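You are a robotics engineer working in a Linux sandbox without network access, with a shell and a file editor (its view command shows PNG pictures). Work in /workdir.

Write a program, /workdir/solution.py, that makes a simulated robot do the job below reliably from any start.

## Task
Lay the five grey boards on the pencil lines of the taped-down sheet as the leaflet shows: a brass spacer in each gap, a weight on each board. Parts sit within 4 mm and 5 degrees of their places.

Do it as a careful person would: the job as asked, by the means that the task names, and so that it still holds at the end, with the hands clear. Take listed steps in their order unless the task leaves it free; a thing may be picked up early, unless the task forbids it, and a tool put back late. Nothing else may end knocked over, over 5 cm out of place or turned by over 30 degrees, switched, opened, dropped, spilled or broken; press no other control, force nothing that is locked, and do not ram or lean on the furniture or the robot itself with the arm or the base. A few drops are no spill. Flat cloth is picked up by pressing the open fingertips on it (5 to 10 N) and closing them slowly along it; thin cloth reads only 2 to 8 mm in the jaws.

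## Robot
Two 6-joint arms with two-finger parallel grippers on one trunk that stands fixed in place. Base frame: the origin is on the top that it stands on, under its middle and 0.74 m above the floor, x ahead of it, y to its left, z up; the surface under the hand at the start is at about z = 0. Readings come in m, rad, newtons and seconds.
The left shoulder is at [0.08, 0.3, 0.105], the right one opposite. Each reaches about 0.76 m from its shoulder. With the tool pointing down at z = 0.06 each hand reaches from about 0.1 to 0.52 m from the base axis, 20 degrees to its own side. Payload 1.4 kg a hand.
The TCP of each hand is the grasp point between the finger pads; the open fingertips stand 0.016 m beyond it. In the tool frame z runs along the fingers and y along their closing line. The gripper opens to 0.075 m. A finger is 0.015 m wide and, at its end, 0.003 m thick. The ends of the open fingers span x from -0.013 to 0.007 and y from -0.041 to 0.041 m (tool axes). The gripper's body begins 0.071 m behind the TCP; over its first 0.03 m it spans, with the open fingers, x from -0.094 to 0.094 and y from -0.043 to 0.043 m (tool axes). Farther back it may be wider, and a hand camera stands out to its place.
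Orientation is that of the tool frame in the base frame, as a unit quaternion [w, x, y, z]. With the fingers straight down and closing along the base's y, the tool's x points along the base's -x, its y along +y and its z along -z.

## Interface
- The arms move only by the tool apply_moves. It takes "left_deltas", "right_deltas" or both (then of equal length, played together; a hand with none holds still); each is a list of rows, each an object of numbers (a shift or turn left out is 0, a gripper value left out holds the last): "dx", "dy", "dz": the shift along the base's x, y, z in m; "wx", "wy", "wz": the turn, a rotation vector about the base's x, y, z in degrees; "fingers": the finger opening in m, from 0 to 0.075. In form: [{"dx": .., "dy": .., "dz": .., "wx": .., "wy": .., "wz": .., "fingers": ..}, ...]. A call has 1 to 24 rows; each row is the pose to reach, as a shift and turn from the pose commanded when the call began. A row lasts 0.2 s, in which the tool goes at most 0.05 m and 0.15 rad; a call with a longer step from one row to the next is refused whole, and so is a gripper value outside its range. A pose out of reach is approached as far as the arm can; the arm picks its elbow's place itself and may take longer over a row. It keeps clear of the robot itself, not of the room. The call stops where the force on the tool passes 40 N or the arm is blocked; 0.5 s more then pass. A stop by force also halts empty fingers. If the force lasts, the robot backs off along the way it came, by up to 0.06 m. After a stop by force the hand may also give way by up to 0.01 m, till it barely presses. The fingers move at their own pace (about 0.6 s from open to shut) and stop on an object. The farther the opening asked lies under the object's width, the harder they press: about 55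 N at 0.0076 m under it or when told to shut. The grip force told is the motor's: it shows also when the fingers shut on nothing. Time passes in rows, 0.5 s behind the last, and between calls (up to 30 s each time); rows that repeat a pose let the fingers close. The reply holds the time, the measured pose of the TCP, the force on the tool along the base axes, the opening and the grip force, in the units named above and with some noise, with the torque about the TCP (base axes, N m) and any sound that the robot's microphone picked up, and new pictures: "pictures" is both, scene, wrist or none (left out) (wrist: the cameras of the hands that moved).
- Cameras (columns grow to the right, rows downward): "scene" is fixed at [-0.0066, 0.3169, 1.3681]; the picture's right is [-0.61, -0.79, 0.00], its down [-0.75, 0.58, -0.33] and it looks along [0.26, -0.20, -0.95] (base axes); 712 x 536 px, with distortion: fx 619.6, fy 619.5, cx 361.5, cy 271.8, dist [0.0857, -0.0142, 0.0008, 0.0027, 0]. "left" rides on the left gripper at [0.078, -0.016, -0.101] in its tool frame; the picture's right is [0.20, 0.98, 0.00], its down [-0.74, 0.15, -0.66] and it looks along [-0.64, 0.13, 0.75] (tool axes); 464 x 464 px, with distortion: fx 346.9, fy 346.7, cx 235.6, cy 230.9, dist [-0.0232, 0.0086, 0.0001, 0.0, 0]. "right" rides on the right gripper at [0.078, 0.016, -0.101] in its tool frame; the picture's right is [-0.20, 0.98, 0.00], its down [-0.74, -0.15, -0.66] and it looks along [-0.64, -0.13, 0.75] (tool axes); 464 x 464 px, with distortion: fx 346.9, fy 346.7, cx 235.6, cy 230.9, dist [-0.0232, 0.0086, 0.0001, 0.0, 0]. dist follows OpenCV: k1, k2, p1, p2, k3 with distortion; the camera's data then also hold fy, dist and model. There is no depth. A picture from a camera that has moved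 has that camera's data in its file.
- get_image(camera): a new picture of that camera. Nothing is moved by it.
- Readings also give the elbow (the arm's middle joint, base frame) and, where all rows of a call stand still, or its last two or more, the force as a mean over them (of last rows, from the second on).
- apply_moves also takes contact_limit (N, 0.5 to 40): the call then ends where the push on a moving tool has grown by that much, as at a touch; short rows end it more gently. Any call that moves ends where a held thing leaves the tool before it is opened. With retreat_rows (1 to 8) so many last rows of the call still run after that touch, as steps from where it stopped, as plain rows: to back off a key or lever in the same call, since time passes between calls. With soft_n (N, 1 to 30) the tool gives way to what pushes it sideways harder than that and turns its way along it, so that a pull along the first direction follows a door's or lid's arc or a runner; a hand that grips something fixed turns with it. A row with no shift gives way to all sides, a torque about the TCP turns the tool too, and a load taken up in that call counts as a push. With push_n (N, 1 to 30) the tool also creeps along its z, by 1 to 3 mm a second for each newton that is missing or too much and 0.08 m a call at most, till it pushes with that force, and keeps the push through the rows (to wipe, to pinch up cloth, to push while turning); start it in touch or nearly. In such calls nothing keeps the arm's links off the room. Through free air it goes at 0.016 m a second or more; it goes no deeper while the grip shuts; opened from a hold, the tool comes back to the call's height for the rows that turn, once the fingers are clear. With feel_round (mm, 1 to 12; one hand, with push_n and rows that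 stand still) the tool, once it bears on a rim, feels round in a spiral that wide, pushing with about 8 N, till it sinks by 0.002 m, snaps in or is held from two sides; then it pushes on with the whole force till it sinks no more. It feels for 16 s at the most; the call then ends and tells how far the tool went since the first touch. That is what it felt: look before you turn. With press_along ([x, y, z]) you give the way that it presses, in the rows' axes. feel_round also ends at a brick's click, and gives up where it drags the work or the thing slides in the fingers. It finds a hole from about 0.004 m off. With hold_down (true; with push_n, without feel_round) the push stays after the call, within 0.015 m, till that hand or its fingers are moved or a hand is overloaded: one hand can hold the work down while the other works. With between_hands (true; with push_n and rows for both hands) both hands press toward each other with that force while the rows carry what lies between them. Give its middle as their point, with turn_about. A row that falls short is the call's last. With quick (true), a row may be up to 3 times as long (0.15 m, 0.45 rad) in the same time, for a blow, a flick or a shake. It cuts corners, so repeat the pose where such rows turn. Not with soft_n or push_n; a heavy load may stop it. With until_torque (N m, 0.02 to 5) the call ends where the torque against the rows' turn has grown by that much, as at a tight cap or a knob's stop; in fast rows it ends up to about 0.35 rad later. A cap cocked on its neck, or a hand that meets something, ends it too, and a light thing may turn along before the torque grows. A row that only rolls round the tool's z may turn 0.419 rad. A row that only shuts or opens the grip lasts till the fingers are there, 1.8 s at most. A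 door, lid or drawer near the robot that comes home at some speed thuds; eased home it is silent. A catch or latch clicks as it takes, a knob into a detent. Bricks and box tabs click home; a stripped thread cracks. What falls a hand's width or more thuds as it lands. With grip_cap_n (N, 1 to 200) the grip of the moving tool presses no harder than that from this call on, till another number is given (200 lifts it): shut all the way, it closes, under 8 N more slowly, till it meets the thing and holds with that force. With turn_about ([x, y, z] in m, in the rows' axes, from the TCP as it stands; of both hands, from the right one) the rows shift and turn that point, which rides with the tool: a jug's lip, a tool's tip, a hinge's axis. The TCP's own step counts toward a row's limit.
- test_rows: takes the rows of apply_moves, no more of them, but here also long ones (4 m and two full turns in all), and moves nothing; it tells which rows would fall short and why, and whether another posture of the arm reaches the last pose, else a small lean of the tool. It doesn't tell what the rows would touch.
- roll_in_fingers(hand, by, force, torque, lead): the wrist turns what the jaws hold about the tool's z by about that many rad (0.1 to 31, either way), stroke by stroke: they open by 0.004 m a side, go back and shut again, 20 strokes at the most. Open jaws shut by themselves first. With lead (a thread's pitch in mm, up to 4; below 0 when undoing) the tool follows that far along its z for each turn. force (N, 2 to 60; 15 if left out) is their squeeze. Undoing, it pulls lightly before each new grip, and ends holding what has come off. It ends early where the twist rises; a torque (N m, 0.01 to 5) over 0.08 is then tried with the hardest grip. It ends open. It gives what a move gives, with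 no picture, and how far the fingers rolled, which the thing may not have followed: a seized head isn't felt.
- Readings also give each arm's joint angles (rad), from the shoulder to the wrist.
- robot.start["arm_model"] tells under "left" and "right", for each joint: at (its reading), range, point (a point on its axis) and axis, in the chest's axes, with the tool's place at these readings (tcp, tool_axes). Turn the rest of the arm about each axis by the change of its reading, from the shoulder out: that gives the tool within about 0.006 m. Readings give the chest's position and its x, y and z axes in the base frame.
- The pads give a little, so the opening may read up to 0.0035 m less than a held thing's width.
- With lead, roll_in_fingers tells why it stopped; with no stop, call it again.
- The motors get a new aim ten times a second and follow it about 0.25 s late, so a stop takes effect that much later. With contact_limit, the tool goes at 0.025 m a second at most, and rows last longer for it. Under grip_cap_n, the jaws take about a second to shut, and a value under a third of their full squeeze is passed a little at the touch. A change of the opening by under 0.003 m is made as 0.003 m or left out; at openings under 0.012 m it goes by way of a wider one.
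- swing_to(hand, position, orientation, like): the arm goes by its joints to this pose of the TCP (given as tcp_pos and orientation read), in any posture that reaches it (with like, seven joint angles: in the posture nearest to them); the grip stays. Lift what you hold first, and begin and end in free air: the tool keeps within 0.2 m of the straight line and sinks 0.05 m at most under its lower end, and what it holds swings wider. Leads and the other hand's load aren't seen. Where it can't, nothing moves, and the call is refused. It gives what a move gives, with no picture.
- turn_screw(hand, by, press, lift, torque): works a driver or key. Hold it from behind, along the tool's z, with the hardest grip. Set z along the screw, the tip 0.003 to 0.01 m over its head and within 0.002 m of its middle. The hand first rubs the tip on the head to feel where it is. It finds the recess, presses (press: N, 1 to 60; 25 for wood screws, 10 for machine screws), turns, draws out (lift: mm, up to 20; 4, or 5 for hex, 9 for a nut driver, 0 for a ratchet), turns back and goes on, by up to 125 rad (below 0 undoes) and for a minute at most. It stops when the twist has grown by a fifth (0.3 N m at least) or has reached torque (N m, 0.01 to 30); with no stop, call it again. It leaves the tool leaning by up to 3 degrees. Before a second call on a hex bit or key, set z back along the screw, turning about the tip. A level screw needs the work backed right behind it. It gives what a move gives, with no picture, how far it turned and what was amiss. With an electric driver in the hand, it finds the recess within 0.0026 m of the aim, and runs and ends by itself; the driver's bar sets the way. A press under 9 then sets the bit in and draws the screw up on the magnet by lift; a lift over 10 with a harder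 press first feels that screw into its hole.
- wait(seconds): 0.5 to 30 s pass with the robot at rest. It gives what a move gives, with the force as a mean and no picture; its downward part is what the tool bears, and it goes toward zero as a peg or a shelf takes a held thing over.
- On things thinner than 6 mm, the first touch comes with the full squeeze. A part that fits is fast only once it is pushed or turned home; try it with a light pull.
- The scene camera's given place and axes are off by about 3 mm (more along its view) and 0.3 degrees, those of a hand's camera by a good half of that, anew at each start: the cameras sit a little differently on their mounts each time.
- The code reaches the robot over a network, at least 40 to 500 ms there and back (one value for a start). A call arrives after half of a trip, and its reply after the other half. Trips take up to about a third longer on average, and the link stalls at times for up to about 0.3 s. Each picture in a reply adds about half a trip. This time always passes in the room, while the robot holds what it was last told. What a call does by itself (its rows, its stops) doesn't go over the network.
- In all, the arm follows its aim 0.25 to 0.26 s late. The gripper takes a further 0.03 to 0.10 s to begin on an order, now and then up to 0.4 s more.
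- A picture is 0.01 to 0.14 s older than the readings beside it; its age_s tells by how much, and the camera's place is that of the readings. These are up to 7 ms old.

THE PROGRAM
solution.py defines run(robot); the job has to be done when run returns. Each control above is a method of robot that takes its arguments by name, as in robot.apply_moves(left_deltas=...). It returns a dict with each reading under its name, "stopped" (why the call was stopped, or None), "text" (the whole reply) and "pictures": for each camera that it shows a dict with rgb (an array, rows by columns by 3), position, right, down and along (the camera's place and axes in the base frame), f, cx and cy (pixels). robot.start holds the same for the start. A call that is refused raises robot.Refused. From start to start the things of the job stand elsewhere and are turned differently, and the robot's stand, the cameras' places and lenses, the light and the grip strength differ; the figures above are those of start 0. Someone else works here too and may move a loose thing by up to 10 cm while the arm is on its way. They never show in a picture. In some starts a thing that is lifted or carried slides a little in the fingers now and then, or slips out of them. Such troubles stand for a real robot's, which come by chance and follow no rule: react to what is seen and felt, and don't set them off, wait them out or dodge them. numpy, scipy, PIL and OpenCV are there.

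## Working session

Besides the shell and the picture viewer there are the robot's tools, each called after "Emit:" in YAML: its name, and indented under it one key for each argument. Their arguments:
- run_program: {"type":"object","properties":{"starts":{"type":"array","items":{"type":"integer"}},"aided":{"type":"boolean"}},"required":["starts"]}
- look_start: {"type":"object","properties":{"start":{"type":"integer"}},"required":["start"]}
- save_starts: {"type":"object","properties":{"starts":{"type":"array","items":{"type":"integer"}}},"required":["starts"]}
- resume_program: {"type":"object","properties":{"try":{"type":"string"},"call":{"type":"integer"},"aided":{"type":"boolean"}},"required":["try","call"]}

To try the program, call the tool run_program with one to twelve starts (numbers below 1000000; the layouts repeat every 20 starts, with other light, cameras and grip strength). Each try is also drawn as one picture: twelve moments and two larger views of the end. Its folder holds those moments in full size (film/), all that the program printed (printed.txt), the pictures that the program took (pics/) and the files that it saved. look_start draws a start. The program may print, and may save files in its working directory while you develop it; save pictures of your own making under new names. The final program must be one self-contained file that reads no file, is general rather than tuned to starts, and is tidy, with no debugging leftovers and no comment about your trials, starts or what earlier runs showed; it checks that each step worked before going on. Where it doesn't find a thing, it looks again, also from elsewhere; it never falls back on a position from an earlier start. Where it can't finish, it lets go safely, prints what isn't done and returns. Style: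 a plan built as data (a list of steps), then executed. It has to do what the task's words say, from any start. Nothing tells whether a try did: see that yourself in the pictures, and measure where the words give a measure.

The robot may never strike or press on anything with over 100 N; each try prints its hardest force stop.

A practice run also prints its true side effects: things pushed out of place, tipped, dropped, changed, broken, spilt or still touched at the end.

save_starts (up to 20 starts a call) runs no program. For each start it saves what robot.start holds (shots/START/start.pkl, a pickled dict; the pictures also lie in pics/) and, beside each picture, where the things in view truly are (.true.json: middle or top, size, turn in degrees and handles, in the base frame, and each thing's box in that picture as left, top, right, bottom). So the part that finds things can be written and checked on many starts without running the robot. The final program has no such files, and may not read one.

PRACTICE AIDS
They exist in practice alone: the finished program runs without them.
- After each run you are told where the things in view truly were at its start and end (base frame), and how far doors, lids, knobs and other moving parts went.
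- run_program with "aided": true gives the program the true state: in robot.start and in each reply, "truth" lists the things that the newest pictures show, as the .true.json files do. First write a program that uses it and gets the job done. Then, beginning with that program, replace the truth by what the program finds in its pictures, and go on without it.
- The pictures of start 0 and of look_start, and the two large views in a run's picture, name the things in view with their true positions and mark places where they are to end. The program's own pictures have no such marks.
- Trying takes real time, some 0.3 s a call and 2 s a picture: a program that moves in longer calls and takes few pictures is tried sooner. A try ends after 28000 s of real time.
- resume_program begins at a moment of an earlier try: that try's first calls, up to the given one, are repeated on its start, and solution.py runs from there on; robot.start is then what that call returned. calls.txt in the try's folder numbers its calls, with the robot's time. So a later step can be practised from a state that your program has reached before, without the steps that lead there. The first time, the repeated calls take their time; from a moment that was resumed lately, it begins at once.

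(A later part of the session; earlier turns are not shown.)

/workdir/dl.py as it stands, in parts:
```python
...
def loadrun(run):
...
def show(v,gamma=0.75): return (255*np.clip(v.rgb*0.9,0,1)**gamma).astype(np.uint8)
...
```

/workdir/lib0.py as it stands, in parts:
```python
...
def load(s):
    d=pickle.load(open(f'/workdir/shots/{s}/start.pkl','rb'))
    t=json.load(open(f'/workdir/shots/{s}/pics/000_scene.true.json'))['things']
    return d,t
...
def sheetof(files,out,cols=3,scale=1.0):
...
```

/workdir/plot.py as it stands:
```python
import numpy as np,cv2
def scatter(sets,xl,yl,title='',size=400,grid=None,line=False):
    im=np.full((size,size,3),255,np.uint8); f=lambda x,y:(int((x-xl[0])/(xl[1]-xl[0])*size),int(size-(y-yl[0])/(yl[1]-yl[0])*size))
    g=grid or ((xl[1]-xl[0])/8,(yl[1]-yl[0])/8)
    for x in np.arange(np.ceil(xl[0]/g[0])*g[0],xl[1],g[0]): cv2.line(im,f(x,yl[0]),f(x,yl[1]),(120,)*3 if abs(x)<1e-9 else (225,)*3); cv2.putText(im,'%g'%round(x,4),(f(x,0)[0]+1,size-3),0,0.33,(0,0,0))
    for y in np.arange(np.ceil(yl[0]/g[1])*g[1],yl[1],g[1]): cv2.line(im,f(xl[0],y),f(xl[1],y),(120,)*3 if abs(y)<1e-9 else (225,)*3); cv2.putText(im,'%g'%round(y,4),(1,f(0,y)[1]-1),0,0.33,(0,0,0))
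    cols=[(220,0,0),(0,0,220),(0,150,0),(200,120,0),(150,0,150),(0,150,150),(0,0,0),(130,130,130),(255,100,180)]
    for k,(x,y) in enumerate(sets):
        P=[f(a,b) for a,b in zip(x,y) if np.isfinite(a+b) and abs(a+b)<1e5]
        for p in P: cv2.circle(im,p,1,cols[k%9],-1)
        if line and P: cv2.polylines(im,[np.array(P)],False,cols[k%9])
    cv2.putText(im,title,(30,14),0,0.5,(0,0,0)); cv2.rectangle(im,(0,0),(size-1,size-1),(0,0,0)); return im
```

```bash
cd /workdir && cat src/p5_things.py src/p6_look.py dev_e5.py dl.py
```

```text
# ---------------------------------------------------------------- the things

@dataclass(eq=False)
class Kind:
    """A sort of thing: its shape, and the poses in which it may rest over a spot of the table."""
    name: str
    solids: list
    mass: float
    rests: list
    symmetries: np.ndarray

    @property
    def stuff(self):
        return self.solids[0].stuff

    @cached_property
    def core(self):
        """Points well inside the parts that are made of the thing's main stuff."""
        shares = grid(*[np.linspace(-0.4, 0.4, n) for n in (4, 3, 2)])
        return np.vstack([
            shares * solid.size * ([0.75, 0.75, 1] if solid.round else 1) + solid.corners.mean(0)
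            for solid in self.solids if solid.stuff == self.stuff])


@dataclass(eq=False)
class Thing:
    kind: Kind
    pose: np.ndarray

    @property
    def middle(self):
        return carried(self.pose, self.kind.core.mean(0))

    def hulls(self):
        return [carried(self.pose, solid.corners) for solid in self.kind.solids]


def resting(solids, rotation, height=0.0):
    """The pose in which a turned shape stands over the origin."""
    corners = np.vstack([solid.corners for solid in solids]) @ rotation.T
    middle = solids[0].corners.mean(0) @ rotation.T
    return pose(rotation, [-middle[0], -middle[1], height - corners[:, 2].min()])


def board_kind(name, x, y, rests):
    solids = [Solid((x, y, BOARD), -BOARD / 2, stuff="card")]
    return Kind(name, solids, 0.02, [resting(solids, *rest) for rest in rests],
                pose(turn(np.pi * np.array([0 * X, X, Y, Z]))))


def weight_kind(name, diameter, mass):
    solids = [Solid((diameter, diameter, 0.026), 0, True, "iron"),
              Solid((0.011, 0.011, 0.01), 0.026, True, "iron"),
              Solid((0.018, 0.018, 0.008), 0.036, True, "brass")]
    return Kind(name, solids, mass, [resting(solids, about(X, tilt * DEG)) for tilt in (0, 90)],
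                pose(about(Z, np.arange(0, 360, 10) * DEG)))


def spacer_kind():
    solids = [Solid((0.026, 0.012, 0.019), 0.004, stuff="brass"),
              Solid((0.07, 0.022, 0.002), 0.002, stuff="brass"),
              Solid((0.07, 0.005, 0.002), 0, stuff="brass")]
    leans = [0 * X, 0.5 * X, 0.3 * Y, 105 * DEG * X]
    return Kind("spacer", solids, 0.08, [resting(solids, turn(lean)) for lean in leans],
                pose(about(Z, np.array([0, np.pi]))))


FLAT = np.eye(3)
FLOOR = board_kind("floor board", *FLOOR_SIZE, [(about(X, 90 * DEG), 0.006), (FLAT, SHEET_HEIGHT)])
LONG_WALL = board_kind("long wall", FLOOR_SIZE[0], WALL_HEIGHT, [(FLAT, 0.018)])
SHORT_WALL = board_kind("short wall", FLOOR_SIZE[1], WALL_HEIGHT, [(FLAT, 0.018)])
LARGE_WEIGHT = weight_kind("large weight", 0.052, 0.43)
SMALL_WEIGHT = weight_kind("small weight", 0.03, 0.16)
SPACER = spacer_kind()
FAMILIES = [[LARGE_WEIGHT, SMALL_WEIGHT], [SPACER], [LONG_WALL, SHORT_WALL], [FLOOR]]


def outline(view, kind, frame, spacing=5.0):
    """Points on a thing's outline in a view: for each stuff the points and outward normals.

    A board is taken by the face that it shows to the camera.
    """
    rims = []
    for solid in kind.solids:
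        corners = solid.corners
        if solid.stuff == "card":
            corners = corners[4:] if (view.place - frame[:3, 3]) @ frame[:3, 2] > 0 else corners[:4]
        corners = carried(frame, corners)
        pixels = view.project(corners)
        order = cv2.convexHull(pixels.astype(np.float32), returnPoints=False).ravel()
        order = np.r_[order, order[0]]
        sides = np.diff(pixels[order], axis=0)
        rims.append((corners[order], pixels[order], unit(sides)[:, ::-1] * [1, -1],
                     np.r_[0, np.cumsum(length(sides))]))
    found = {}
    for solid, (corners, pixels, normals, run) in zip(kind.solids, rims):
        stations = np.linspace(0, run[-1], int(np.clip(run[-1] / spacing, 16, 90)), endpoint=False)
        stations += stations[1] / 2
        points = np.stack([np.interp(stations, run, column) for column in corners.T], -1)
        spots, shown = view.project(points), np.ones(len(points), bool)
        for other, (_, rim, outward, _) in zip(kind.solids, rims):
            if other is not solid and other.stuff in (solid.stuff, "brass"):
                shown &= ((spots[:, None] - rim[:-1]) * outward).sum(-1).max(1) > -0.01
        side = np.clip(np.searchsorted(run, stations) - 1, 0, len(normals) - 1)
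        found.setdefault(solid.stuff, []).append(np.c_[points, normals[side]][shown])
    return {stuff: np.vstack(rows) for stuff, rows in found.items()}


def seek_edges(view, stuff, pixels, normals, reach):
    """How far out along the normals a stuff ends, whether it does so, and where that can be seen."""
    offsets = np.arange(-reach - 4, reach + 4.1, 0.5 if reach < 5 else 1.0)
    scan = pixels[:, None] + offsets[:, None] * normals[:, None]
    span, rows = round(3 / (offsets[1] - offsets[0])), np.arange(len(pixels))
    free = ndimage.minimum_filter1d(view.on(view.free, scan), span + 1, axis=1)
    inside = np.cumsum(view.on(view.stuff[stuff], scan), axis=1) / span
    fall = np.zeros(inside.shape)
    fall[:, span:-span] = 2 * inside[:, span:-span] - inside[:, :-2 * span] - inside[:, 2 * span:]
    best = (fall * free - 0.4 * np.abs(offsets) / (reach + 4)).argmax(1)
    found, seen = (fall * free)[rows, best] > 0.45, free[:, len(offsets) // 2]
    if reach >= 5:
        return offsets[best] + 0.5, found, seen
    along = normals[:, None, ::-1] * [1, -1]
    colours = np.mean([sample(view.smooth, scan + k * along) for k in (-1.2, 0, 1.2)], axis=0)
    change = length(ndimage.gaussian_filter1d(colours, 1.2, axis=1, order=1, mode="nearest"))
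    change *= np.abs(offsets - offsets[best, None]) < (5 if stuff == "card" else 3)
    if stuff == "card":
        crest = (change >= ndimage.maximum_filter1d(change, 3, axis=1)) & (change > 0.013)
        best, found = crest.argmax(1), found & crest.any(1)
    else:
        best = change.argmax(1)
    best = np.clip(best, 1, len(offsets) - 2)
    before, top, after = (change[rows, best + k] for k in (-1, 0, 1))
    fine = np.clip(0.5 * (after - before) / (2 * top - before - after + 1e-9), -1, 1)
    return offsets[best] + 0.5 * fine, found, seen


def outline_misses(view, kind, frame, reach):
    """For a thing's outline in a view: slopes, misses in pixels, found and seen."""
    parts = []
    for stuff, rows in outline(view, kind, frame).items():
        points, normals = rows[:, :3], rows[:, 3:]
        parts.append((view.slopes(points, normals, frame[:3, 3]),
                      *seek_edges(view, stuff, view.project(points), normals, reach)))
    return [np.concatenate(column) for column in zip(*parts)]


def fit(thing, views, spread, reach=0.012, usual=None):
    """The thing, moved to where its outline fits the views; it is sought up to `reach` away."""
    def measure(frame, radius):
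        parts = []
        for view in views:
            pixels = max(radius * view.picture["f"] / length(view.place - frame[:3, 3]), 2.0)
            slopes, misses, found, _ = outline_misses(view, thing.kind, frame, round(pixels))
            scale = max(0.4 * pixels, 0.8)
            parts.append((slopes, misses, found / (1 + (misses / scale) ** 2) ** 2 / scale ** 2 / 2))
        return [np.concatenate(column) for column in zip(*parts)]

    radii = [reach * share for share in (1, 1, 0.7, 0.5, 0.3, 0.2, 0.1)] + [0, 0]
    return Thing(thing.kind, refine(thing.pose, measure, spread, radii, usual))


def support(thing, view):
    """The share of a thing's outline that a view bears out, and the share that it can see."""
    _, misses, found, seen = outline_misses(view, thing.kind, thing.pose, 4)
    scale = 1 + 0.7 * MM * view.picture["f"] / length(view.place - thing.middle)
    return (found * seen * np.exp(-(misses / scale) ** 2 / 2)).sum() / max(seen.sum(), 8), seen.mean()


def filled(kind, frames, view):
    """For each pose the share of the thing's core on its own stuff, and the share in sight."""
    pixels = view.project(carried(frames, kind.core))
    seen = view.on(view.free, pixels)
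    return (view.on(view.stuff[kind.stuff], pixels) & seen).mean(-1), seen.mean(-1)


def rest_spread(thing):
    """How far a thing that was roughly found may be turned and shifted."""
    tilt = 0.3 if thing.kind is SPACER else 0.03
    return [tilt, tilt, 0.3, 0.02, 0.02, 0.006]


def identify(family, spot, views):
    """The thing of a family that best explains the views near a spot, and its support."""
    span = 0.012 if family[0].stuff != "card" else 0.036
    shifts = pose(place=spot * [1, 1, 0] + grid(*[np.linspace(-span, span, 7)] * 2, [0]))
    yaws = pose(about(Z, np.arange(0, 360, 15) * DEG))
    tries = []
    for kind in family:
        for rest in kind.rests:
            upright = abs(rest[2, 2]) > 0.999
            turns = yaws[:1 if kind.solids[0].round else 12] if upright else yaws
            frames = shifts[:, None] @ turns @ rest
            shares = sum(filled(kind, frames, view)[0] for view in views)
            shares -= length(frames[..., :2, 3] - spot[:2])
            for column in np.argsort(-shares.max(0))[:2]:
                guess = Thing(kind, frames[shares[:, column].argmax(), column])
                thing = fit(guess, views, rest_spread(guess))
                borne, seen = np.array([support(thing, view) for view in views]).T
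                tries.append((borne @ seen / (seen.sum() + 0.1) - 0.03 * (not upright), thing))
    return max(tries, key=lambda entry: entry[0])[::-1]


def detect(family, views, spots, known=()):
    """The things of a family that views show on a grid of spots, beside the known ones."""
    kind, found = family[0], []
    height = carried(kind.rests[0], kind.core.mean(0))[2]
    points = spots + height * Z
    votes, voters = np.zeros(points.shape[:2]), np.full(points.shape[:2], 1.0)
    for view in views:
        pixels = view.project(points)
        covered = view.shadow([hull for thing in known for hull in thing.hulls()], 2)
        say = view.on(view.free & ~covered, pixels) / length(points - view.place) ** 2
        votes += say * view.on(view.stuff[kind.stuff], pixels)
        voters += say
    votes = ndimage.gaussian_filter(votes / voters, 3 if kind.stuff == "card" else 1.2)
    for _ in range(14):
        peak = np.unravel_index(votes.argmax(), votes.shape)
        if votes[peak] < 0.3:
            break
        spot = points[peak]
        votes[length(points - spot) < (0.045 if kind.stuff == "card" else 0.022)] = 0
        near = [view for view in views if view.on(view.free, view.project(spot))
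                and view.on(view.stuff[kind.stuff], view.project(spot))]
        near = sorted(near, key=lambda view: length(view.place - spot))[:3]
        if not near:
            continue
        thing, borne = identify(family, spot, near)
        print('   ',kind.name,spot.round(3),round(votes.max(),2),len(near),thing.kind.name,round(borne,2)) if VERB else 0
        if borne > 0.5 and all(length(thing.middle - other.middle) > 0.018
                               for other in [*known, *found]):
            found.append(thing)
            for solid in thing.kind.solids:
                votes[solid.distance(carried(inverse(thing.pose), points)) < 0.012] = 0
    return found


VERB=False
# ---------------------------------------------------------------- looking

GAZE_ANGLE = 21 * DEG
GAZE = about(Y, -GAZE_ANGLE) @ Z  # from the camera past the fingertips, in tool axes
SIGHTINGS = 10


def gazes(arm, target, distances, bearings, slants, twists=(0,)):
    """Reachable postures that show a point, with the distance, bearing, slant and twist of each.

    The bearing is reckoned from the way out of the arm's foot, the slant from straight down.
    """
    options = grid(distances, bearings, slants, twists)
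    distance, bearing, slant, twist = options.T
    out = target - arm.foot[:3, 3]
    hand = (about(Z, np.arctan2(out[1], out[0]) + bearing) @ about(Y, GAZE_ANGLE - slant) @ DOWN
            @ about(GAZE, twist))
    place = target - distance[:, None] * (hand @ GAZE) - hand @ arm.mount()[:3, 3]
    joints, room = arm.solve(pose(hand, place))
    return joints[room > 0.08], options[room > 0.08]


def look(room, arm, target, distance=0.21, bearing=0.0):
    """A view of a point, as steep as can be and from about the given distance and side."""
    joints, options = gazes(arm, target, distance * np.array([0.8, 1, 1.2, 1.5]),
                            np.arange(-90, 91, 15) * DEG, np.arange(15, 71, 7.5) * DEG,
                            np.array([-40, 0, 40]) * DEG)
    if not len(joints):
        raise Trouble(f"the {arm.name} hand cannot look there")
    costs = (8 * np.abs(np.log(options[:, 0] / distance)) + 4 * np.abs(options[:, 1] - bearing)
             + 6 * options[:, 2] ** 2 + 2 * np.abs(options[:, 3]))
    best = np.argsort(costs)[:150]
    costs = costs[best] + room.risk(arm, joints[best], WIDEST, margin=0.04)
    travel(room, arm, joints[best[costs.argmin()]])
    return hand_view(arm)


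def paper_white(view, sheet):
    pixels = view.project(carried(sheet, grid(*[np.linspace(-0.12, 0.12, 25)] * 2, [0])))
    colours = sample(view.picture["rgb"], pixels[view.on(view.free, pixels)])
    return np.percentile(colours, 70, axis=0)


def calibrate(room, arm):
    """Learn an arm's errors from the pencil lines, seen from postures far apart."""
    joints, _ = gazes(arm, room.sheet[:3, 3], (0.25, 0.3, 0.36, 0.42), np.arange(-60, 61, 20) * DEG,
                      np.arange(25, 61, 8) * DEG, np.arange(-90, 91, 30) * DEG)
    risks = room.risk(arm, joints, WIDEST, margin=0.08)
    joints = joints[risks < risks.min() + 2]
    novelty, whites = 3 - 0.1 * length(joints - joints.mean(0)), []
    chance = np.random.default_rng(0)
    for _ in range(2 * SIGHTINGS):
        goal = joints[novelty.argmax()]
        novelty = np.minimum(novelty, length((joints - goal) * [1.5, 1, 1, 1, 1, 0.6]))
        travel(room, arm, goal)
        view = hand_view(arm)
        draws = chance.multivariate_normal(arm.errors.ravel(), arm.doubt,
                                           6 if len(arm.sightings) > 3 else 40)
        guesses = [view.camera @ inverse(arm.camera_at(arm.joints, 0, errors.reshape(-1, 6)))
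                   @ room.sheet for errors in draws]
        seen = fit_lines(view, [room.sheet] + guesses)
        if seen is not None:
            arm.calibrate(room.sheet @ inverse(seen) @ view.camera)
            whites.append(paper_white(view, seen))
        if len(arm.sightings) == SIGHTINGS:
            arm.white = np.median(whites, axis=0)
            return
    raise Trouble(f"the {arm.name} hand could not make out the pencil lines")


def rest_posture(arm):
    outward = about(Z, 75 * DEG * arm.side)
    return backward(arm.side, pose(outward @ about(Y, -25 * DEG) @ DOWN, outward @ [0.2, 0, 0.23]))[0]


def survey_points(room, arm):
    points = grid(np.arange(0.02, 0.7, 0.15), arm.side * np.arange(0.07, 0.6, 0.16), [0])
    points += room.sheet[1, 3] * Y
    away = length(points - arm.foot[:3, 3])
    return points[(away > 0.13) & (away < 0.75) & (length(points) > 0.1)]


import pickle, time
LOG=[]
def keep(tag,v,arm=None):
    LOG.append(dict(tag=tag,picture=dict(v.picture,rgb=cv2.imencode('.png',v.picture['rgb'])[1]),camera=v.camera,hand=v.hand,name=arm.name if arm else 'scene',white=None if arm is None else arm.white,
      joints=None if arm is None else arm.joints,aim=None if arm is None else arm.aim))
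_hv=hand_view
TAG=['cal']
def hand_view(arm):
    v=_hv(arm); keep(TAG[0],v,arm); return v
def servo_test(room,arm):
    rng=np.random.default_rng(1); out=[]
    for k in range(8):
        c=room.sheet[:3,3]+np.r_[rng.uniform(-0.09,0.09,2),0.06]
        o=c-arm.foot[:3,3]; az=np.arctan2(o[1],o[0])
        for t in (5,15,25,35,45,55):
            T=pose(about(Z,az)@about(Y,-t*DEG)@about(Z,rng.uniform(-1,1))@DOWN,c)
            if arm.solve(T)[1]>0.15 and arm.solve(shift(0,0,0.03)@T)[1]>0.1: break
        else: continue
        travel(room,arm,arm.solve(shift(0,0,0.03)@T)[0]); rec=[]
        arm.glide(T); goal=arm.solve(T)[0]; rec.append((arm.joints,arm.aim,goal))
        mode=k%2
        for i in range(4):
            if mode==0: arm.follow([goal])
            else:
                e=goal-arm.joints; lead=arm.aim-arm.joints
                m=np.abs(e)>7e-4
                arm.send([np.where(m,np.where(e*lead>0,arm.aim+e,goal+np.sign(e)*arm.friction*0.8),arm.aim)])
            rec.append((arm.joints,arm.aim,goal))
        arm.send([arm.aim]*3); rec.append((arm.joints,arm.aim,goal))
        out.append(rec)
        print(arm.name,k,' '.join('%.1f'%(1000*length(difference(arm.tool_at(j),arm.tool_at(g))[3:])) for j,a,g in rec))
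    return out
def run(robot):
    np.set_printoptions(precision=2,suppress=True,linewidth=170)
    arms=[Arm(robot,n) for n in('left','right')]
    data=dict(views=LOG,truth=robot.start.get('truth'))
    try:
        for arm in arms:
            up=raised(arm,arm.joints,0.11); arm.follow([raised(arm,arm.joints,0.03),up,rest_posture(arm)])
        r=robot.get_image(camera='scene'); p=r['pictures']['scene']; v=View(p,camera_pose(p)); keep('scene',v); data['truth2']=r.get('truth')
        sheet=find_sheet(v); print('sheet',sheet[:3,3]*1000,np.degrees(difference(sheet,np.eye(4))[2])); data['sheet']=sheet
        room=Room(sheet,arms)
        for arm in arms:
            TAG[0]='cal'; n=len(LOG); calibrate(room,arm)
            J,P,C=(np.array(c) for c in zip(*arm.sightings)); e=difference(arm.camera_at(J,P,arm.errors)@shift(0,0,.15),C@shift(0,0,.15))
            print(arm.name,'views',len(LOG)-n,'rms',np.sqrt((e**2).mean(0))/([DEG]*3+[MM]*3),'white',arm.white)
            data[arm.name]=dict(errors=arm.errors,sightings=arm.sightings,mount=arm.nominal_mount,white=arm.white)
            data[arm.name]['servo']=servo_test(room,arm)
            TAG[0]='survey'
            for k,p in enumerate(survey_points(room,arm)):
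                if arm.side>0 and (p[1]>sheet[1,3]+0.42): continue
                try: look(room,arm,p,0.33,(k%2-0.5)*0.6)
                except Trouble as e: print(p,e)
            travel(room,arm,rest_posture(arm))
    finally:
        pickle.dump(data,open('data.pkl','wb'))
import pickle,glob,json,time,sys
for _f in sorted(glob.glob('/workdir/src/p*.py')): exec(compile(open(_f).read(),_f,'exec'))
import lib0
from lib0 import sheetof
from plot import scatter
np.set_printoptions(precision=2,suppress=True,linewidth=170)
def alltruth(n):
    out=[]
    for f in glob.glob(f'/workdir/shots/{n%20}/pics/*.true.json'):
        for t in json.load(open(f))['things']:
            if not any(o['name']==t['name'] and length(np.array(o['centre'])-t['centre'])<0.004 for o in out): out.append(t)
    return out
def toworld(sheet,n):
    t=[x for x in alltruth(n) if x['name']=='grey floor board']
    c=np.array(t[0]['centre'][:2])+[-0.14,0.36] if t else sheet[:2,3]
    c=np.round((c-[.375,.01])/.05)*.05+[.375,.01]
    return sheet@inverse(shift(*c,SHEET_HEIGHT))
def mkview(e,white=None):
    p=dict(e['picture'],rgb=cv2.imdecode(e['picture']['rgb'],1)); v=View(p,e['camera'],e['white'] if white is None else white,e['hand']); v.tag=e['tag']; v.name=e['name']; v.e=e; return v
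def loadrun(run):
    d=pickle.load(open(f'/workdir/runs/{run}/data.pkl','rb')); n=int(run.split('start')[1]); V=[]
    for e in d['views']:
        if e['tag']=='cal': continue
        v=mkview(e)
        if e['name']=='scene': v=mkview(e,paper_white(v,d['sheet']))
        V.append(v)
    W=toworld(d['sheet'],n); T=alltruth(n)
    for t in T: t['at']=carried(W,t['centre'])
    return d,V,T
def show(v,gamma=0.75): return (255*np.clip(v.rgb*0.9,0,1)**gamma).astype(np.uint8)
RUNS=[f'007_start{n}' for n in (0,1,3,5,10,11,12,13,16,18)]
KN={'grey floor board':FLOOR,'long wall board':LONG_WALL,'short wall board':SHORT_WALL,'brass spacer':SPACER,'large iron weight':LARGE_WEIGHT,'small iron weight':SMALL_WEIGHT}
def bbmid(th):
    c=np.vstack([s.corners for s in th.kind.solids]); return carried(th.pose,(c.min(0)+c.max(0))/2)
def overlay(v,things,ctr=None,half=60,z=3,col=(255,0,0)):
    c=np.array([232,232.]) if ctr is None else v.project(ctr); x0,y0=(c-half).round()
    A=np.array([[z,0,(-x0+.5)*z-.5],[0,z,(-y0+.5)*z-.5]]); im=cv2.warpAffine(show(v),A,(int(2*half*z),)*2,flags=cv2.INTER_CUBIC)
    for th in things:
        for st,rows in outline(v,th.kind,th.pose,2).items():
            for u in v.project(rows[:,:3])@A[:,:2].T+A[:,2]: cv2.circle(im,tuple(np.rint(u*16).astype(int)),14,col,-1,cv2.LINE_AA,4)
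    return im
```

View /workdir/start0/pics/000_scene.png

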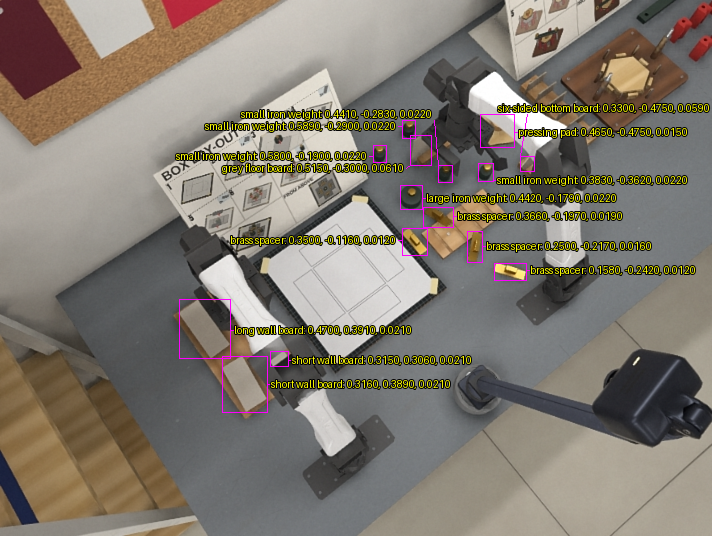

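```bash
cd /workdir && ls runs && ls runs/007_start0 && ls v | head -80 && cat t5.py t6.py plot.py && cat dev_e6.py | sed -n 1,80p
```

```text
002_start1
003_start0
004_start0
005_start10
006_start24
006_start7
006_start9
007_start0
007_start1
007_start10
007_start11
007_start12
007_start13
007_start16
007_start17
007_start18
007_start3
007_start5
007_start6
008_start6
calls.txt
data.pkl
film
film.png
pics
printed.txt
solution.py
things.pkl
c10.pkl
mounts.pkl
o0.png
o1.png
o1.txt
o2.png
o2.txt
o3.png
s.png
s2.png
sets.pkl
from dl import *
import dl
res={}
for run in sys.argv[1:] or RUNS:
    d,V,T=loadrun(run); t0=time.time(); things=[]; H=[v for v in V if v.name!='scene']
    xs,ys=np.arange(-.1,.75,.004),np.arange(-.62,.68,.004); spots=grid(xs,ys,[0]).reshape(len(xs),len(ys),3)
    for fam in FAMILIES: things+=detect(fam,H,spots,things)
    print(run,'%.0fs'%(time.time()-t0),len(things),end=' | ')
    used=set()
    for t in T:
        if t['name'] not in KN: continue
        c=[th for th in things if th.kind is KN[t['name']] and length(bbmid(th)-t['at'])<0.03]
        if not c: print('MISS',t['name'],t['centre'],end='; '); continue
        th=c[0]; used.add(th); e=(bbmid(th)-t['at'])*1e3; tilt=np.degrees(np.arccos(abs(th.pose[2,2]) if th.kind.stuff=='card' else th.pose[2,2]))
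        if length(e)>3 or abs(tilt-t['tilt'])>6: print(th.kind.name,e.round(1),round(tilt),t['tilt'],end='; ')
    for th in things:
        if th not in used: print('EXTRA',th.kind.name,(th.middle*1e3).round(),end='; ')
    print(); res[run]=[(th.kind.name,th.pose) for th in things]
    pickle.dump(res[run],open(f'runs/{run}/things.pkl','wb'))
from dl import *
KK={k.name:k for k in KN.values()}
ims=[]
for run in ('007_start10','007_start18'):
    d,V,T=loadrun(run); things=[Thing(KK[n],p) for n,p in pickle.load(open(f'runs/{run}/things.pkl','rb'))]
    for th in things:
        vs=sorted([v for v in V if v.name!='scene' and support(th,v)[1]>0.7],key=lambda v:length(v.place-th.middle))
        if vs:
            v=vs[0]; half=(0.085 if th.kind.stuff=='card' else 0.045)*347/length(v.place-th.middle)
            im=overlay(v,[th],th.middle,half,150/half); cv2.putText(im,'%d %.2f'%(len(vs),support(th,v)[0]),(3,15),0,.5,(255,255,0)); ims.append(im[:298,:298])
sheetof(ims[:24],'v/s.png',6)
import numpy as np,cv2
def scatter(sets,xl,yl,title='',size=400,grid=None,line=False):
    im=np.full((size,size,3),255,np.uint8); f=lambda x,y:(int((x-xl[0])/(xl[1]-xl[0])*size),int(size-(y-yl[0])/(yl[1]-yl[0])*size))
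    g=grid or ((xl[1]-xl[0])/8,(yl[1]-yl[0])/8)
    for x in np.arange(np.ceil(xl[0]/g[0])*g[0],xl[1],g[0]): cv2.line(im,f(x,yl[0]),f(x,yl[1]),(120,)*3 if abs(x)<1e-9 else (225,)*3); cv2.putText(im,'%g'%round(x,4),(f(x,0)[0]+1,size-3),0,0.33,(0,0,0))
    for y in np.arange(np.ceil(yl[0]/g[1])*g[1],yl[1],g[1]): cv2.line(im,f(xl[0],y),f(xl[1],y),(120,)*3 if abs(y)<1e-9 else (225,)*3); cv2.putText(im,'%g'%round(y,4),(1,f(0,y)[1]-1),0,0.33,(0,0,0))
    cols=[(220,0,0),(0,0,220),(0,150,0),(200,120,0),(150,0,150),(0,150,150),(0,0,0),(130,130,130),(255,100,180)]
    for k,(x,y) in enumerate(sets):
        P=[f(a,b) for a,b in zip(x,y) if np.isfinite(a+b) and abs(a+b)<1e5]
        for p in P: cv2.circle(im,p,1,cols[k%9],-1)
        if line and P: cv2.polylines(im,[np.array(P)],False,cols[k%9])
    cv2.putText(im,title,(30,14),0,0.5,(0,0,0)); cv2.rectangle(im,(0,0),(size-1,size-1),(0,0,0)); return im
import pickle
def run(robot):
    arms=[Arm(robot,n) for n in('left','right')]; data=dict(ilc=[],tests=[])
    for arm in arms: arm.follow([raised(arm,arm.joints,0.03),raised(arm,arm.joints,0.11),rest_posture(arm)])
    arm=arms[0]; rng=np.random.default_rng(0); static=USUAL_FRICTION
    arm.friction=0.5*static
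    def tool(r,az,z,t,roll,side=0): return pose(about(Z,az)@about(Y,-t)@about(X,side)@about(Z,roll)@DOWN,arm.foot[:3,3]+about(Z,az)@[r,0,z])
    for k in range(15):
        r=[0.22,0.3,0.4,0.5,0.57][k%5]; T=tool(r,-0.9+0.05*k,0.085 ,[0,0,5,25,40][k%5]*DEG,rng.uniform(-1.2,1.2)*(k%5<3))
        if arm.solve(T)[1]<0.03: continue
        arm.follow([arm.solve(shift(0,0,0.02)@T)[0]]); trim=np.zeros(6); rec=[]; mode=k//5
        for it in range(5):
            way=np.array([1,1,1,-1,1,1.]); goal=arm.solve(nudged(T,trim),way)[0]
            a=goal-way*static*[2.5,2.5,3.5][mode]; b=goal+way*static*0.5
            arm.send([[a,a,b,b],[a,a]+list(np.linspace(a,b,5)[1:])+[b],[a,a,b,b]][mode])
            e=difference(T,arm.tool); trim+=e*([0.6]*3+[1 if it==0 else 0.7]*3); rec.append(e)
        t0=arm.tool; arm.send([arm.aim+[0,0.004/r,0,0,0,0]]*2); low=difference(arm.tool,t0)
        data['ilc'].append((r,mode,rec,low))
        print(mode,r,' '.join('%.1f'%(1e3*length(e[3:])) for e in rec),'rot %.1f'%(length(rec[-1][:3])/DEG),(about(Z,0.9-0.05*k)@low[3:]*1e3).round(1))
    arm.follow([arm.solve(tool(0.28,-0.9,0.12,0.1,0))[0]])
    while len(data['tests'])<260:
        T=tool(rng.uniform(0.07,0.24),-0.9,rng.uniform(0.03,0.12),rng.uniform(-30,45)*DEG,rng.uniform(-1.9,1.9),rng.uniform(-.3,.3))
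        q,room=backward(1,inverse(arm.foot)@T)
        if min((q-JOINT_LOW).min(),(JOINT_HIGH-q).min())<0.03: continue
        path=np.linspace(arm.aim,q,7)[1:]
        st=difference(forward(1,path)[0],forward(1,arm.aim)[0])
        rows=[dict(zip(("wx","wy","wz","dx","dy","dz"),(s/([DEG]*3+[1]*3)).tolist())) for s in st]
        data['tests'].append((q,robot.test_rows(left_deltas=rows)['text']))
    pickle.dump(data,open('data.pkl','wb'))
```

```bash
cd /workdir && python3 -c "
import json,glob
for f in sorted(glob.glob('shots/0/pics/*.true.json')):
    d=json.load(open(f)); print(f, d.keys())
    for t in d['things']: print('  ',{k:v for k,v in t.items() if k not in ('box',)})
    break
d=json.load(open('shots/0/pics/000_scene.true.json'))
for t in d['things']: print('  ',{k:v for k,v in t.items() if k not in ('box',)})
" | cut -c1-400; tail -30 runs/008_start6/calls.txt; cat runs/008_start6/printed.txt | tail -20
```

```text
shots/0/pics/000_left.true.json dict_keys(['time_s', 'things'])
   {'name': 'grey floor board', 'centre': [0.515, -0.3, 0.061], 'size': [0.11, 0.13, 0.002], 'yaw': 0.0, 'tilt': 90, 'foot_top_z': [0.006, 0.116]}
   {'name': 'long wall board', 'centre': [0.47, 0.391, 0.021], 'size': [0.05, 0.13, 0.002], 'yaw': -90.0, 'tilt': 0, 'foot_top_z': [0.02, 0.023]}
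   {'name': 'long wall board', 'centre': [0.472, 0.3, 0.021], 'size': [0.05, 0.13, 0.002], 'yaw': -92.0, 'tilt': 0, 'foot_top_z': [0.02, 0.023]}
   {'name': 'short wall board', 'centre': [0.316, 0.389, 0.021], 'size': [0.05, 0.11, 0.002], 'yaw': -95.0, 'tilt': 0, 'foot_top_z': [0.02, 0.023]}
   {'name': 'short wall board', 'centre': [0.315, 0.306, 0.021], 'size': [0.05, 0.11, 0.002], 'yaw': -92.0, 'tilt': 0, 'foot_top_z': [0.02, 0.023]}
   {'name': 'brass spacer', 'centre': [0.366, -0.197, 0.019], 'size': [0.022, 0.07, 0.023], 'yaw': 102.0, 'tilt': 13, 'foot_top_z': [0.0, 0.038]}
   {'name': 'brass spacer', 'centre': [0.35, -0.116, 0.012], 'size': [0.022, 0.07, 0.023], 'yaw': -90.0, 'tilt': 0, 'foot_top_z': [0.0, 0.023]}
   {'name': 'brass spacer', 'centre': [0.25, -0.217, 0.016], 'size': [0.022, 0.07, 0.023], 'yaw': -139.0, 'tilt': 16, 'foot_top_z': [-0.002, 0.034]}
   {'name': 'brass spacer', 'centre': [0.158, -0.242, 0.012], 'size': [0.022, 0.07, 0.023], 'yaw': 124.0, 'tilt': 0, 'foot_top_z': [0.0, 0.023]}
   {'name': 'large iron weight', 'centre': [0.442, -0.179, 0.022], 'size': [0.052, 0.052, 0.044], 'yaw': 1.0, 'tilt': 0, 'foot_top_z': [0.0, 0.044]}
   {'name': 'small iron weight', 'centre': [0.383, -0.362, 0.022], 'size': [0.03, 0.03, 0.044], 'yaw': 47.0, 'tilt': 0, 'foot_top_z': [0.0, 0.044]}
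   {'name': 'small iron weight', 'centre': [0.58, -0.19, 0.022], 'size': [0.03, 0.03, 0.044], 'yaw': -31.0, 'tilt': 0, 'foot_top_z': [0.0, 0.044]}
   {'name': 'small iron weight', 'centre': [0.441, -0.283, 0.022], 'size': [0.03, 0.03, 0.044], 'yaw': -69.0, 'tilt': 0, 'foot_top_z': [0.0, 0.044]}
   {'name': 'small iron weight', 'centre': [0.589, -0.29, 0.022], 'size': [0.03, 0.03, 0.044], 'yaw': -124.0, 'tilt': 0, 'foot_top_z': [0.0, 0.044]}
   {'name': 'six-sided bottom board', 'centre': [0.33, -0.475, 0.059], 'size': [0.106, 0.122, 0.003], 'yaw': -180.0, 'tilt': 90, 'foot_top_z': [0.006, 0.112]}
   {'name': 'pressing pad', 'centre': [0.465, -0.475, 0.015], 'size': [0.104, 0.12, 0.029], 'yaw': -90.0, 'tilt': 0, 'foot_top_z': [0.0, 0.029]}
   {'name': 'grey floor board', 'centre': [0.515, -0.3, 0.061], 'size': [0.11, 0.13, 0.002], 'yaw': 0.0, 'tilt': 90, 'foot_top_z': [0.006, 0.116]}
   {'name': 'long wall board', 'centre': [0.47, 0.391, 0.021], 'size': [0.05, 0.13, 0.002], 'yaw': -90.0, 'tilt': 0, 'foot_top_z': [0.02, 0.023]}
   {'name': 'long wall board', 'centre': [0.472, 0.3, 0.021], 'size': [0.05, 0.13, 0.002], 'yaw': -92.0, 'tilt': 0, 'foot_top_z': [0.02, 0.023]}
   {'name': 'short wall board', 'centre': [0.316, 0.389, 0.021], 'size': [0.05, 0.11, 0.002], 'yaw': -95.0, 'tilt': 0, 'foot_top_z': [0.02, 0.023]}
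   {'name': 'short wall board', 'centre': [0.315, 0.306, 0.021], 'size': [0.05, 0.11, 0.002], 'yaw': -92.0, 'tilt': 0, 'foot_top_z': [0.02, 0.023]}
   {'name': 'brass spacer', 'centre': [0.366, -0.197, 0.019], 'size': [0.022, 0.07, 0.023], 'yaw': 102.0, 'tilt': 13, 'foot_top_z': [0.0, 0.038]}
   {'name': 'brass spacer', 'centre': [0.35, -0.116, 0.012], 'size': [0.022, 0.07, 0.023], 'yaw': -90.0, 'tilt': 0, 'foot_top_z': [0.0, 0.023]}
   {'name': 'brass spacer', 'centre': [0.25, -0.217, 0.016], 'size': [0.022, 0.07, 0.023], 'yaw': -139.0, 'tilt': 16, 'foot_top_z': [-0.002, 0.034]}
   {'name': 'brass spacer', 'centre': [0.158, -0.242, 0.012], 'size': [0.022, 0.07, 0.023], 'yaw': 124.0, 'tilt': 0, 'foot_top_z': [0.0, 0.023]}
   {'name': 'large iron weight', 'centre': [0.442, -0.179, 0.022], 'size': [0.052, 0.052, 0.044], 'yaw': 1.0, 'tilt': 0, 'foot_top_z': [0.0, 0.044]}
   {'name': 'small iron weight', 'centre': [0.383, -0.362, 0.022], 'size': [0.03, 0.03, 0.044], 'yaw': 47.0, 'tilt': 0, 'foot_top_z': [0.0, 0.044]}
   {'name': 'small iron weight', 'centre': [0.58, -0.19, 0.022], 'size': [0.03, 0.03, 0.044], 'yaw': -31.0, 'tilt': 0, 'foot_top_z': [0.0, 0.044]}
   {'name': 'small iron weight', 'centre': [0.441, -0.283, 0.022], 'size': [0.03, 0.03, 0.044], 'yaw': -69.0, 'tilt': 0, 'foot_top_z': [0.0, 0.044]}
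   {'name': 'small iron weight', 'centre': [0.589, -0.29, 0.022], 'size': [0.03, 0.03, 0.044], 'yaw': -124.0, 'tilt': 0, 'foot_top_z': [0.0, 0.044]}
   {'name': 'six-sided bottom board', 'centre': [0.33, -0.475, 0.059], 'size': [0.106, 0.122, 0.003], 'yaw': -180.0, 'tilt': 90, 'foot_top_z': [0.006, 0.112]}
   {'name': 'pressing pad', 'centre': [0.465, -0.475, 0.015], 'size': [0.104, 0.12, 0.029], 'yaw': -90.0, 'tilt': 0, 'foot_top_z': [0.0, 0.029]}
9 22.5 s apply_moves
10 25.0 s apply_moves
11 26.8 s apply_moves
12 28.6 s apply_moves
13 30.5 s apply_moves
14 32.2 s apply_moves
15 34.0 s apply_moves
16 35.5 s apply_moves
17 37.3 s apply_moves
18 39.1 s apply_moves
19 40.9 s apply_moves
20 42.6 s apply_moves
21 44.4 s apply_moves
22 46.1 s apply_moves
23 47.6 s apply_moves
24 50.5 s apply_moves
25 52.4 s apply_moves
26 54.3 s apply_moves
27 56.1 s apply_moves
28 58.1 s apply_moves
29 59.8 s apply_moves
30 61.2 s apply_moves
31 62.9 s apply_moves
32 64.7 s apply_moves
33 66.6 s apply_moves
34 68.6 s apply_moves
35 70.5 s apply_moves
36 72.3 s apply_moves
37 73.7 s apply_moves
38 75.9 s apply_moves
0 0.22 2.3 2.1 0.7 1.6 1.2 rot 0.3 [-1.3  0.2 -5.4]
0 0.3 2.9 1.0 1.3 1.9 1.0 rot 0.2 [-0.2 -0.5 -5.2]
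0 0.4 2.3 1.1 0.6 1.1 0.7 rot 0.3 [-0.6  0.7 -5.6]
0 0.5 15.0 11.0 6.8 1.9 0.4 rot 0.2 [-0.1 -1.3 -4.2]
0 0.57 2.3 2.7 2.5 2.0 2.4 rot 0.1 [-0.3 -0.4 -5.1]
Traceback (most recent call last):
  File "solution.py", line 991, in run
    arm.follow([arm.solve(shift(0,0,0.02)@T)[0]]); trim=np.zeros(6); rec=[]; mode=k//5
    ~~~~~~~~~~^^^^^^^^^^^^^^^^^^^^^^^^^^^^^^^^^^^
  File "solution.py", line 278, in follow
    self.send(aims, **options)
    ~~~~~~~~~^^^^^^^^^^^^^^^^^
  File "solution.py", line 267, in send
    raise Trouble(f"the {self.name} arm stopped short ({reply['stopped']})")
<run_path>.Trouble: the left arm stopped short (stopped in row 6 (left hand): the arm was blocked (hand on something outside); the commanded pose is now the measured one)
```

```bash
cd /workdir && cat lib0.py | head -30; cat > t7.py <<'EOF'
from dl import *
d,V,T=loadrun('007_start0')
print(len(V),[v.name[0] for v in V])
ims=[show(v) for v in V if v.name!='scene']
sheetof([cv2.resize(i,(320,320),interpolation=cv2.INTER_AREA) for i in ims[:24]],'v/s.png',6)
EOF
python3 t7.py; ls old
```

```text
import pickle, json, numpy as np, cv2
def load(s):
    d=pickle.load(open(f'/workdir/shots/{s}/start.pkl','rb'))
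    t=json.load(open(f'/workdir/shots/{s}/pics/000_scene.true.json'))['things']
    return d,t
def proj(p,P):
    P=np.asarray(P,float)
    R=np.array([p['right'],p['down'],p['along']])
    q=(P-p['position'])@R.T
    x=q[...,0]/q[...,2]; y=q[...,1]/q[...,2]
    k1,k2,p1,p2,k3=p['dist']; r2=x*x+y*y
    d=1+k1*r2+k2*r2*r2+k3*r2**3
    xd=x*d+2*p1*x*y+p2*(r2+2*x*x); yd=y*d+p1*(r2+2*y*y)+2*p2*x*y
    return np.stack([xd*p['f']+p['cx'],yd*p['fy']+p['cy']],-1)
def ortho(p,z=0,x0=0.05,x1=0.8,y0=-0.6,y1=0.6,res=0.001):
    xs=np.arange(x1,x0,-res); ys=np.arange(y1,y0,-res)
    X,Y=np.meshgrid(xs,ys,indexing='ij')
    uv=proj(p,np.stack([X,Y,np.full_like(X,z)],-1)).astype(np.float32)
    return cv2.remap(p['rgb'],uv[...,0],uv[...,1],cv2.INTER_CUBIC)
def save(n,im): cv2.imwrite(n,np.ascontiguousarray(im[...,::-1]))
def sheetof(files,out,cols=3,scale=1.0):
    ims=[cv2.imread(f) if isinstance(f,str) else f[...,::-1].copy() for f in files]
    h=max(i.shape[0] for i in ims); w=max(i.shape[1] for i in ims)
    res=[]
    for f,i in zip(files,ims):
        c=np.zeros((h,w,3),np.uint8); c[:i.shape[0],:i.shape[1]]=i
        if isinstance(f,str): cv2.putText(c,f.split('/')[-1][:-4],(4,16),0,0.55,(0,0,255),2)
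        res.append(c)
    while len(res)%cols: res.append(np.zeros((h,w,3),np.uint8))
    im=np.vstack([np.hstack(res[i:i+cols]) for i in range(0,len(res),cols)])
31 ['s', 'l', 'l', 'l', 'l', 'l', 'l', 'l', 'l', 'l', 'l', 'l', 'l', 'l', 'r', 'r', 'r', 'r', 'r', 'r', 'r', 'r', 'r', 'r', 'r', 'r', 'r', 'r', 'r', 'r', 'r']
a1.py
a10.py
a11.py
a12.py
a2.py
a3.py
a4.py
a5.py
a6.py
a7.py
a8.py
a9.py
e1.py
e2.py
e3.py
e4.py
kin.py
```

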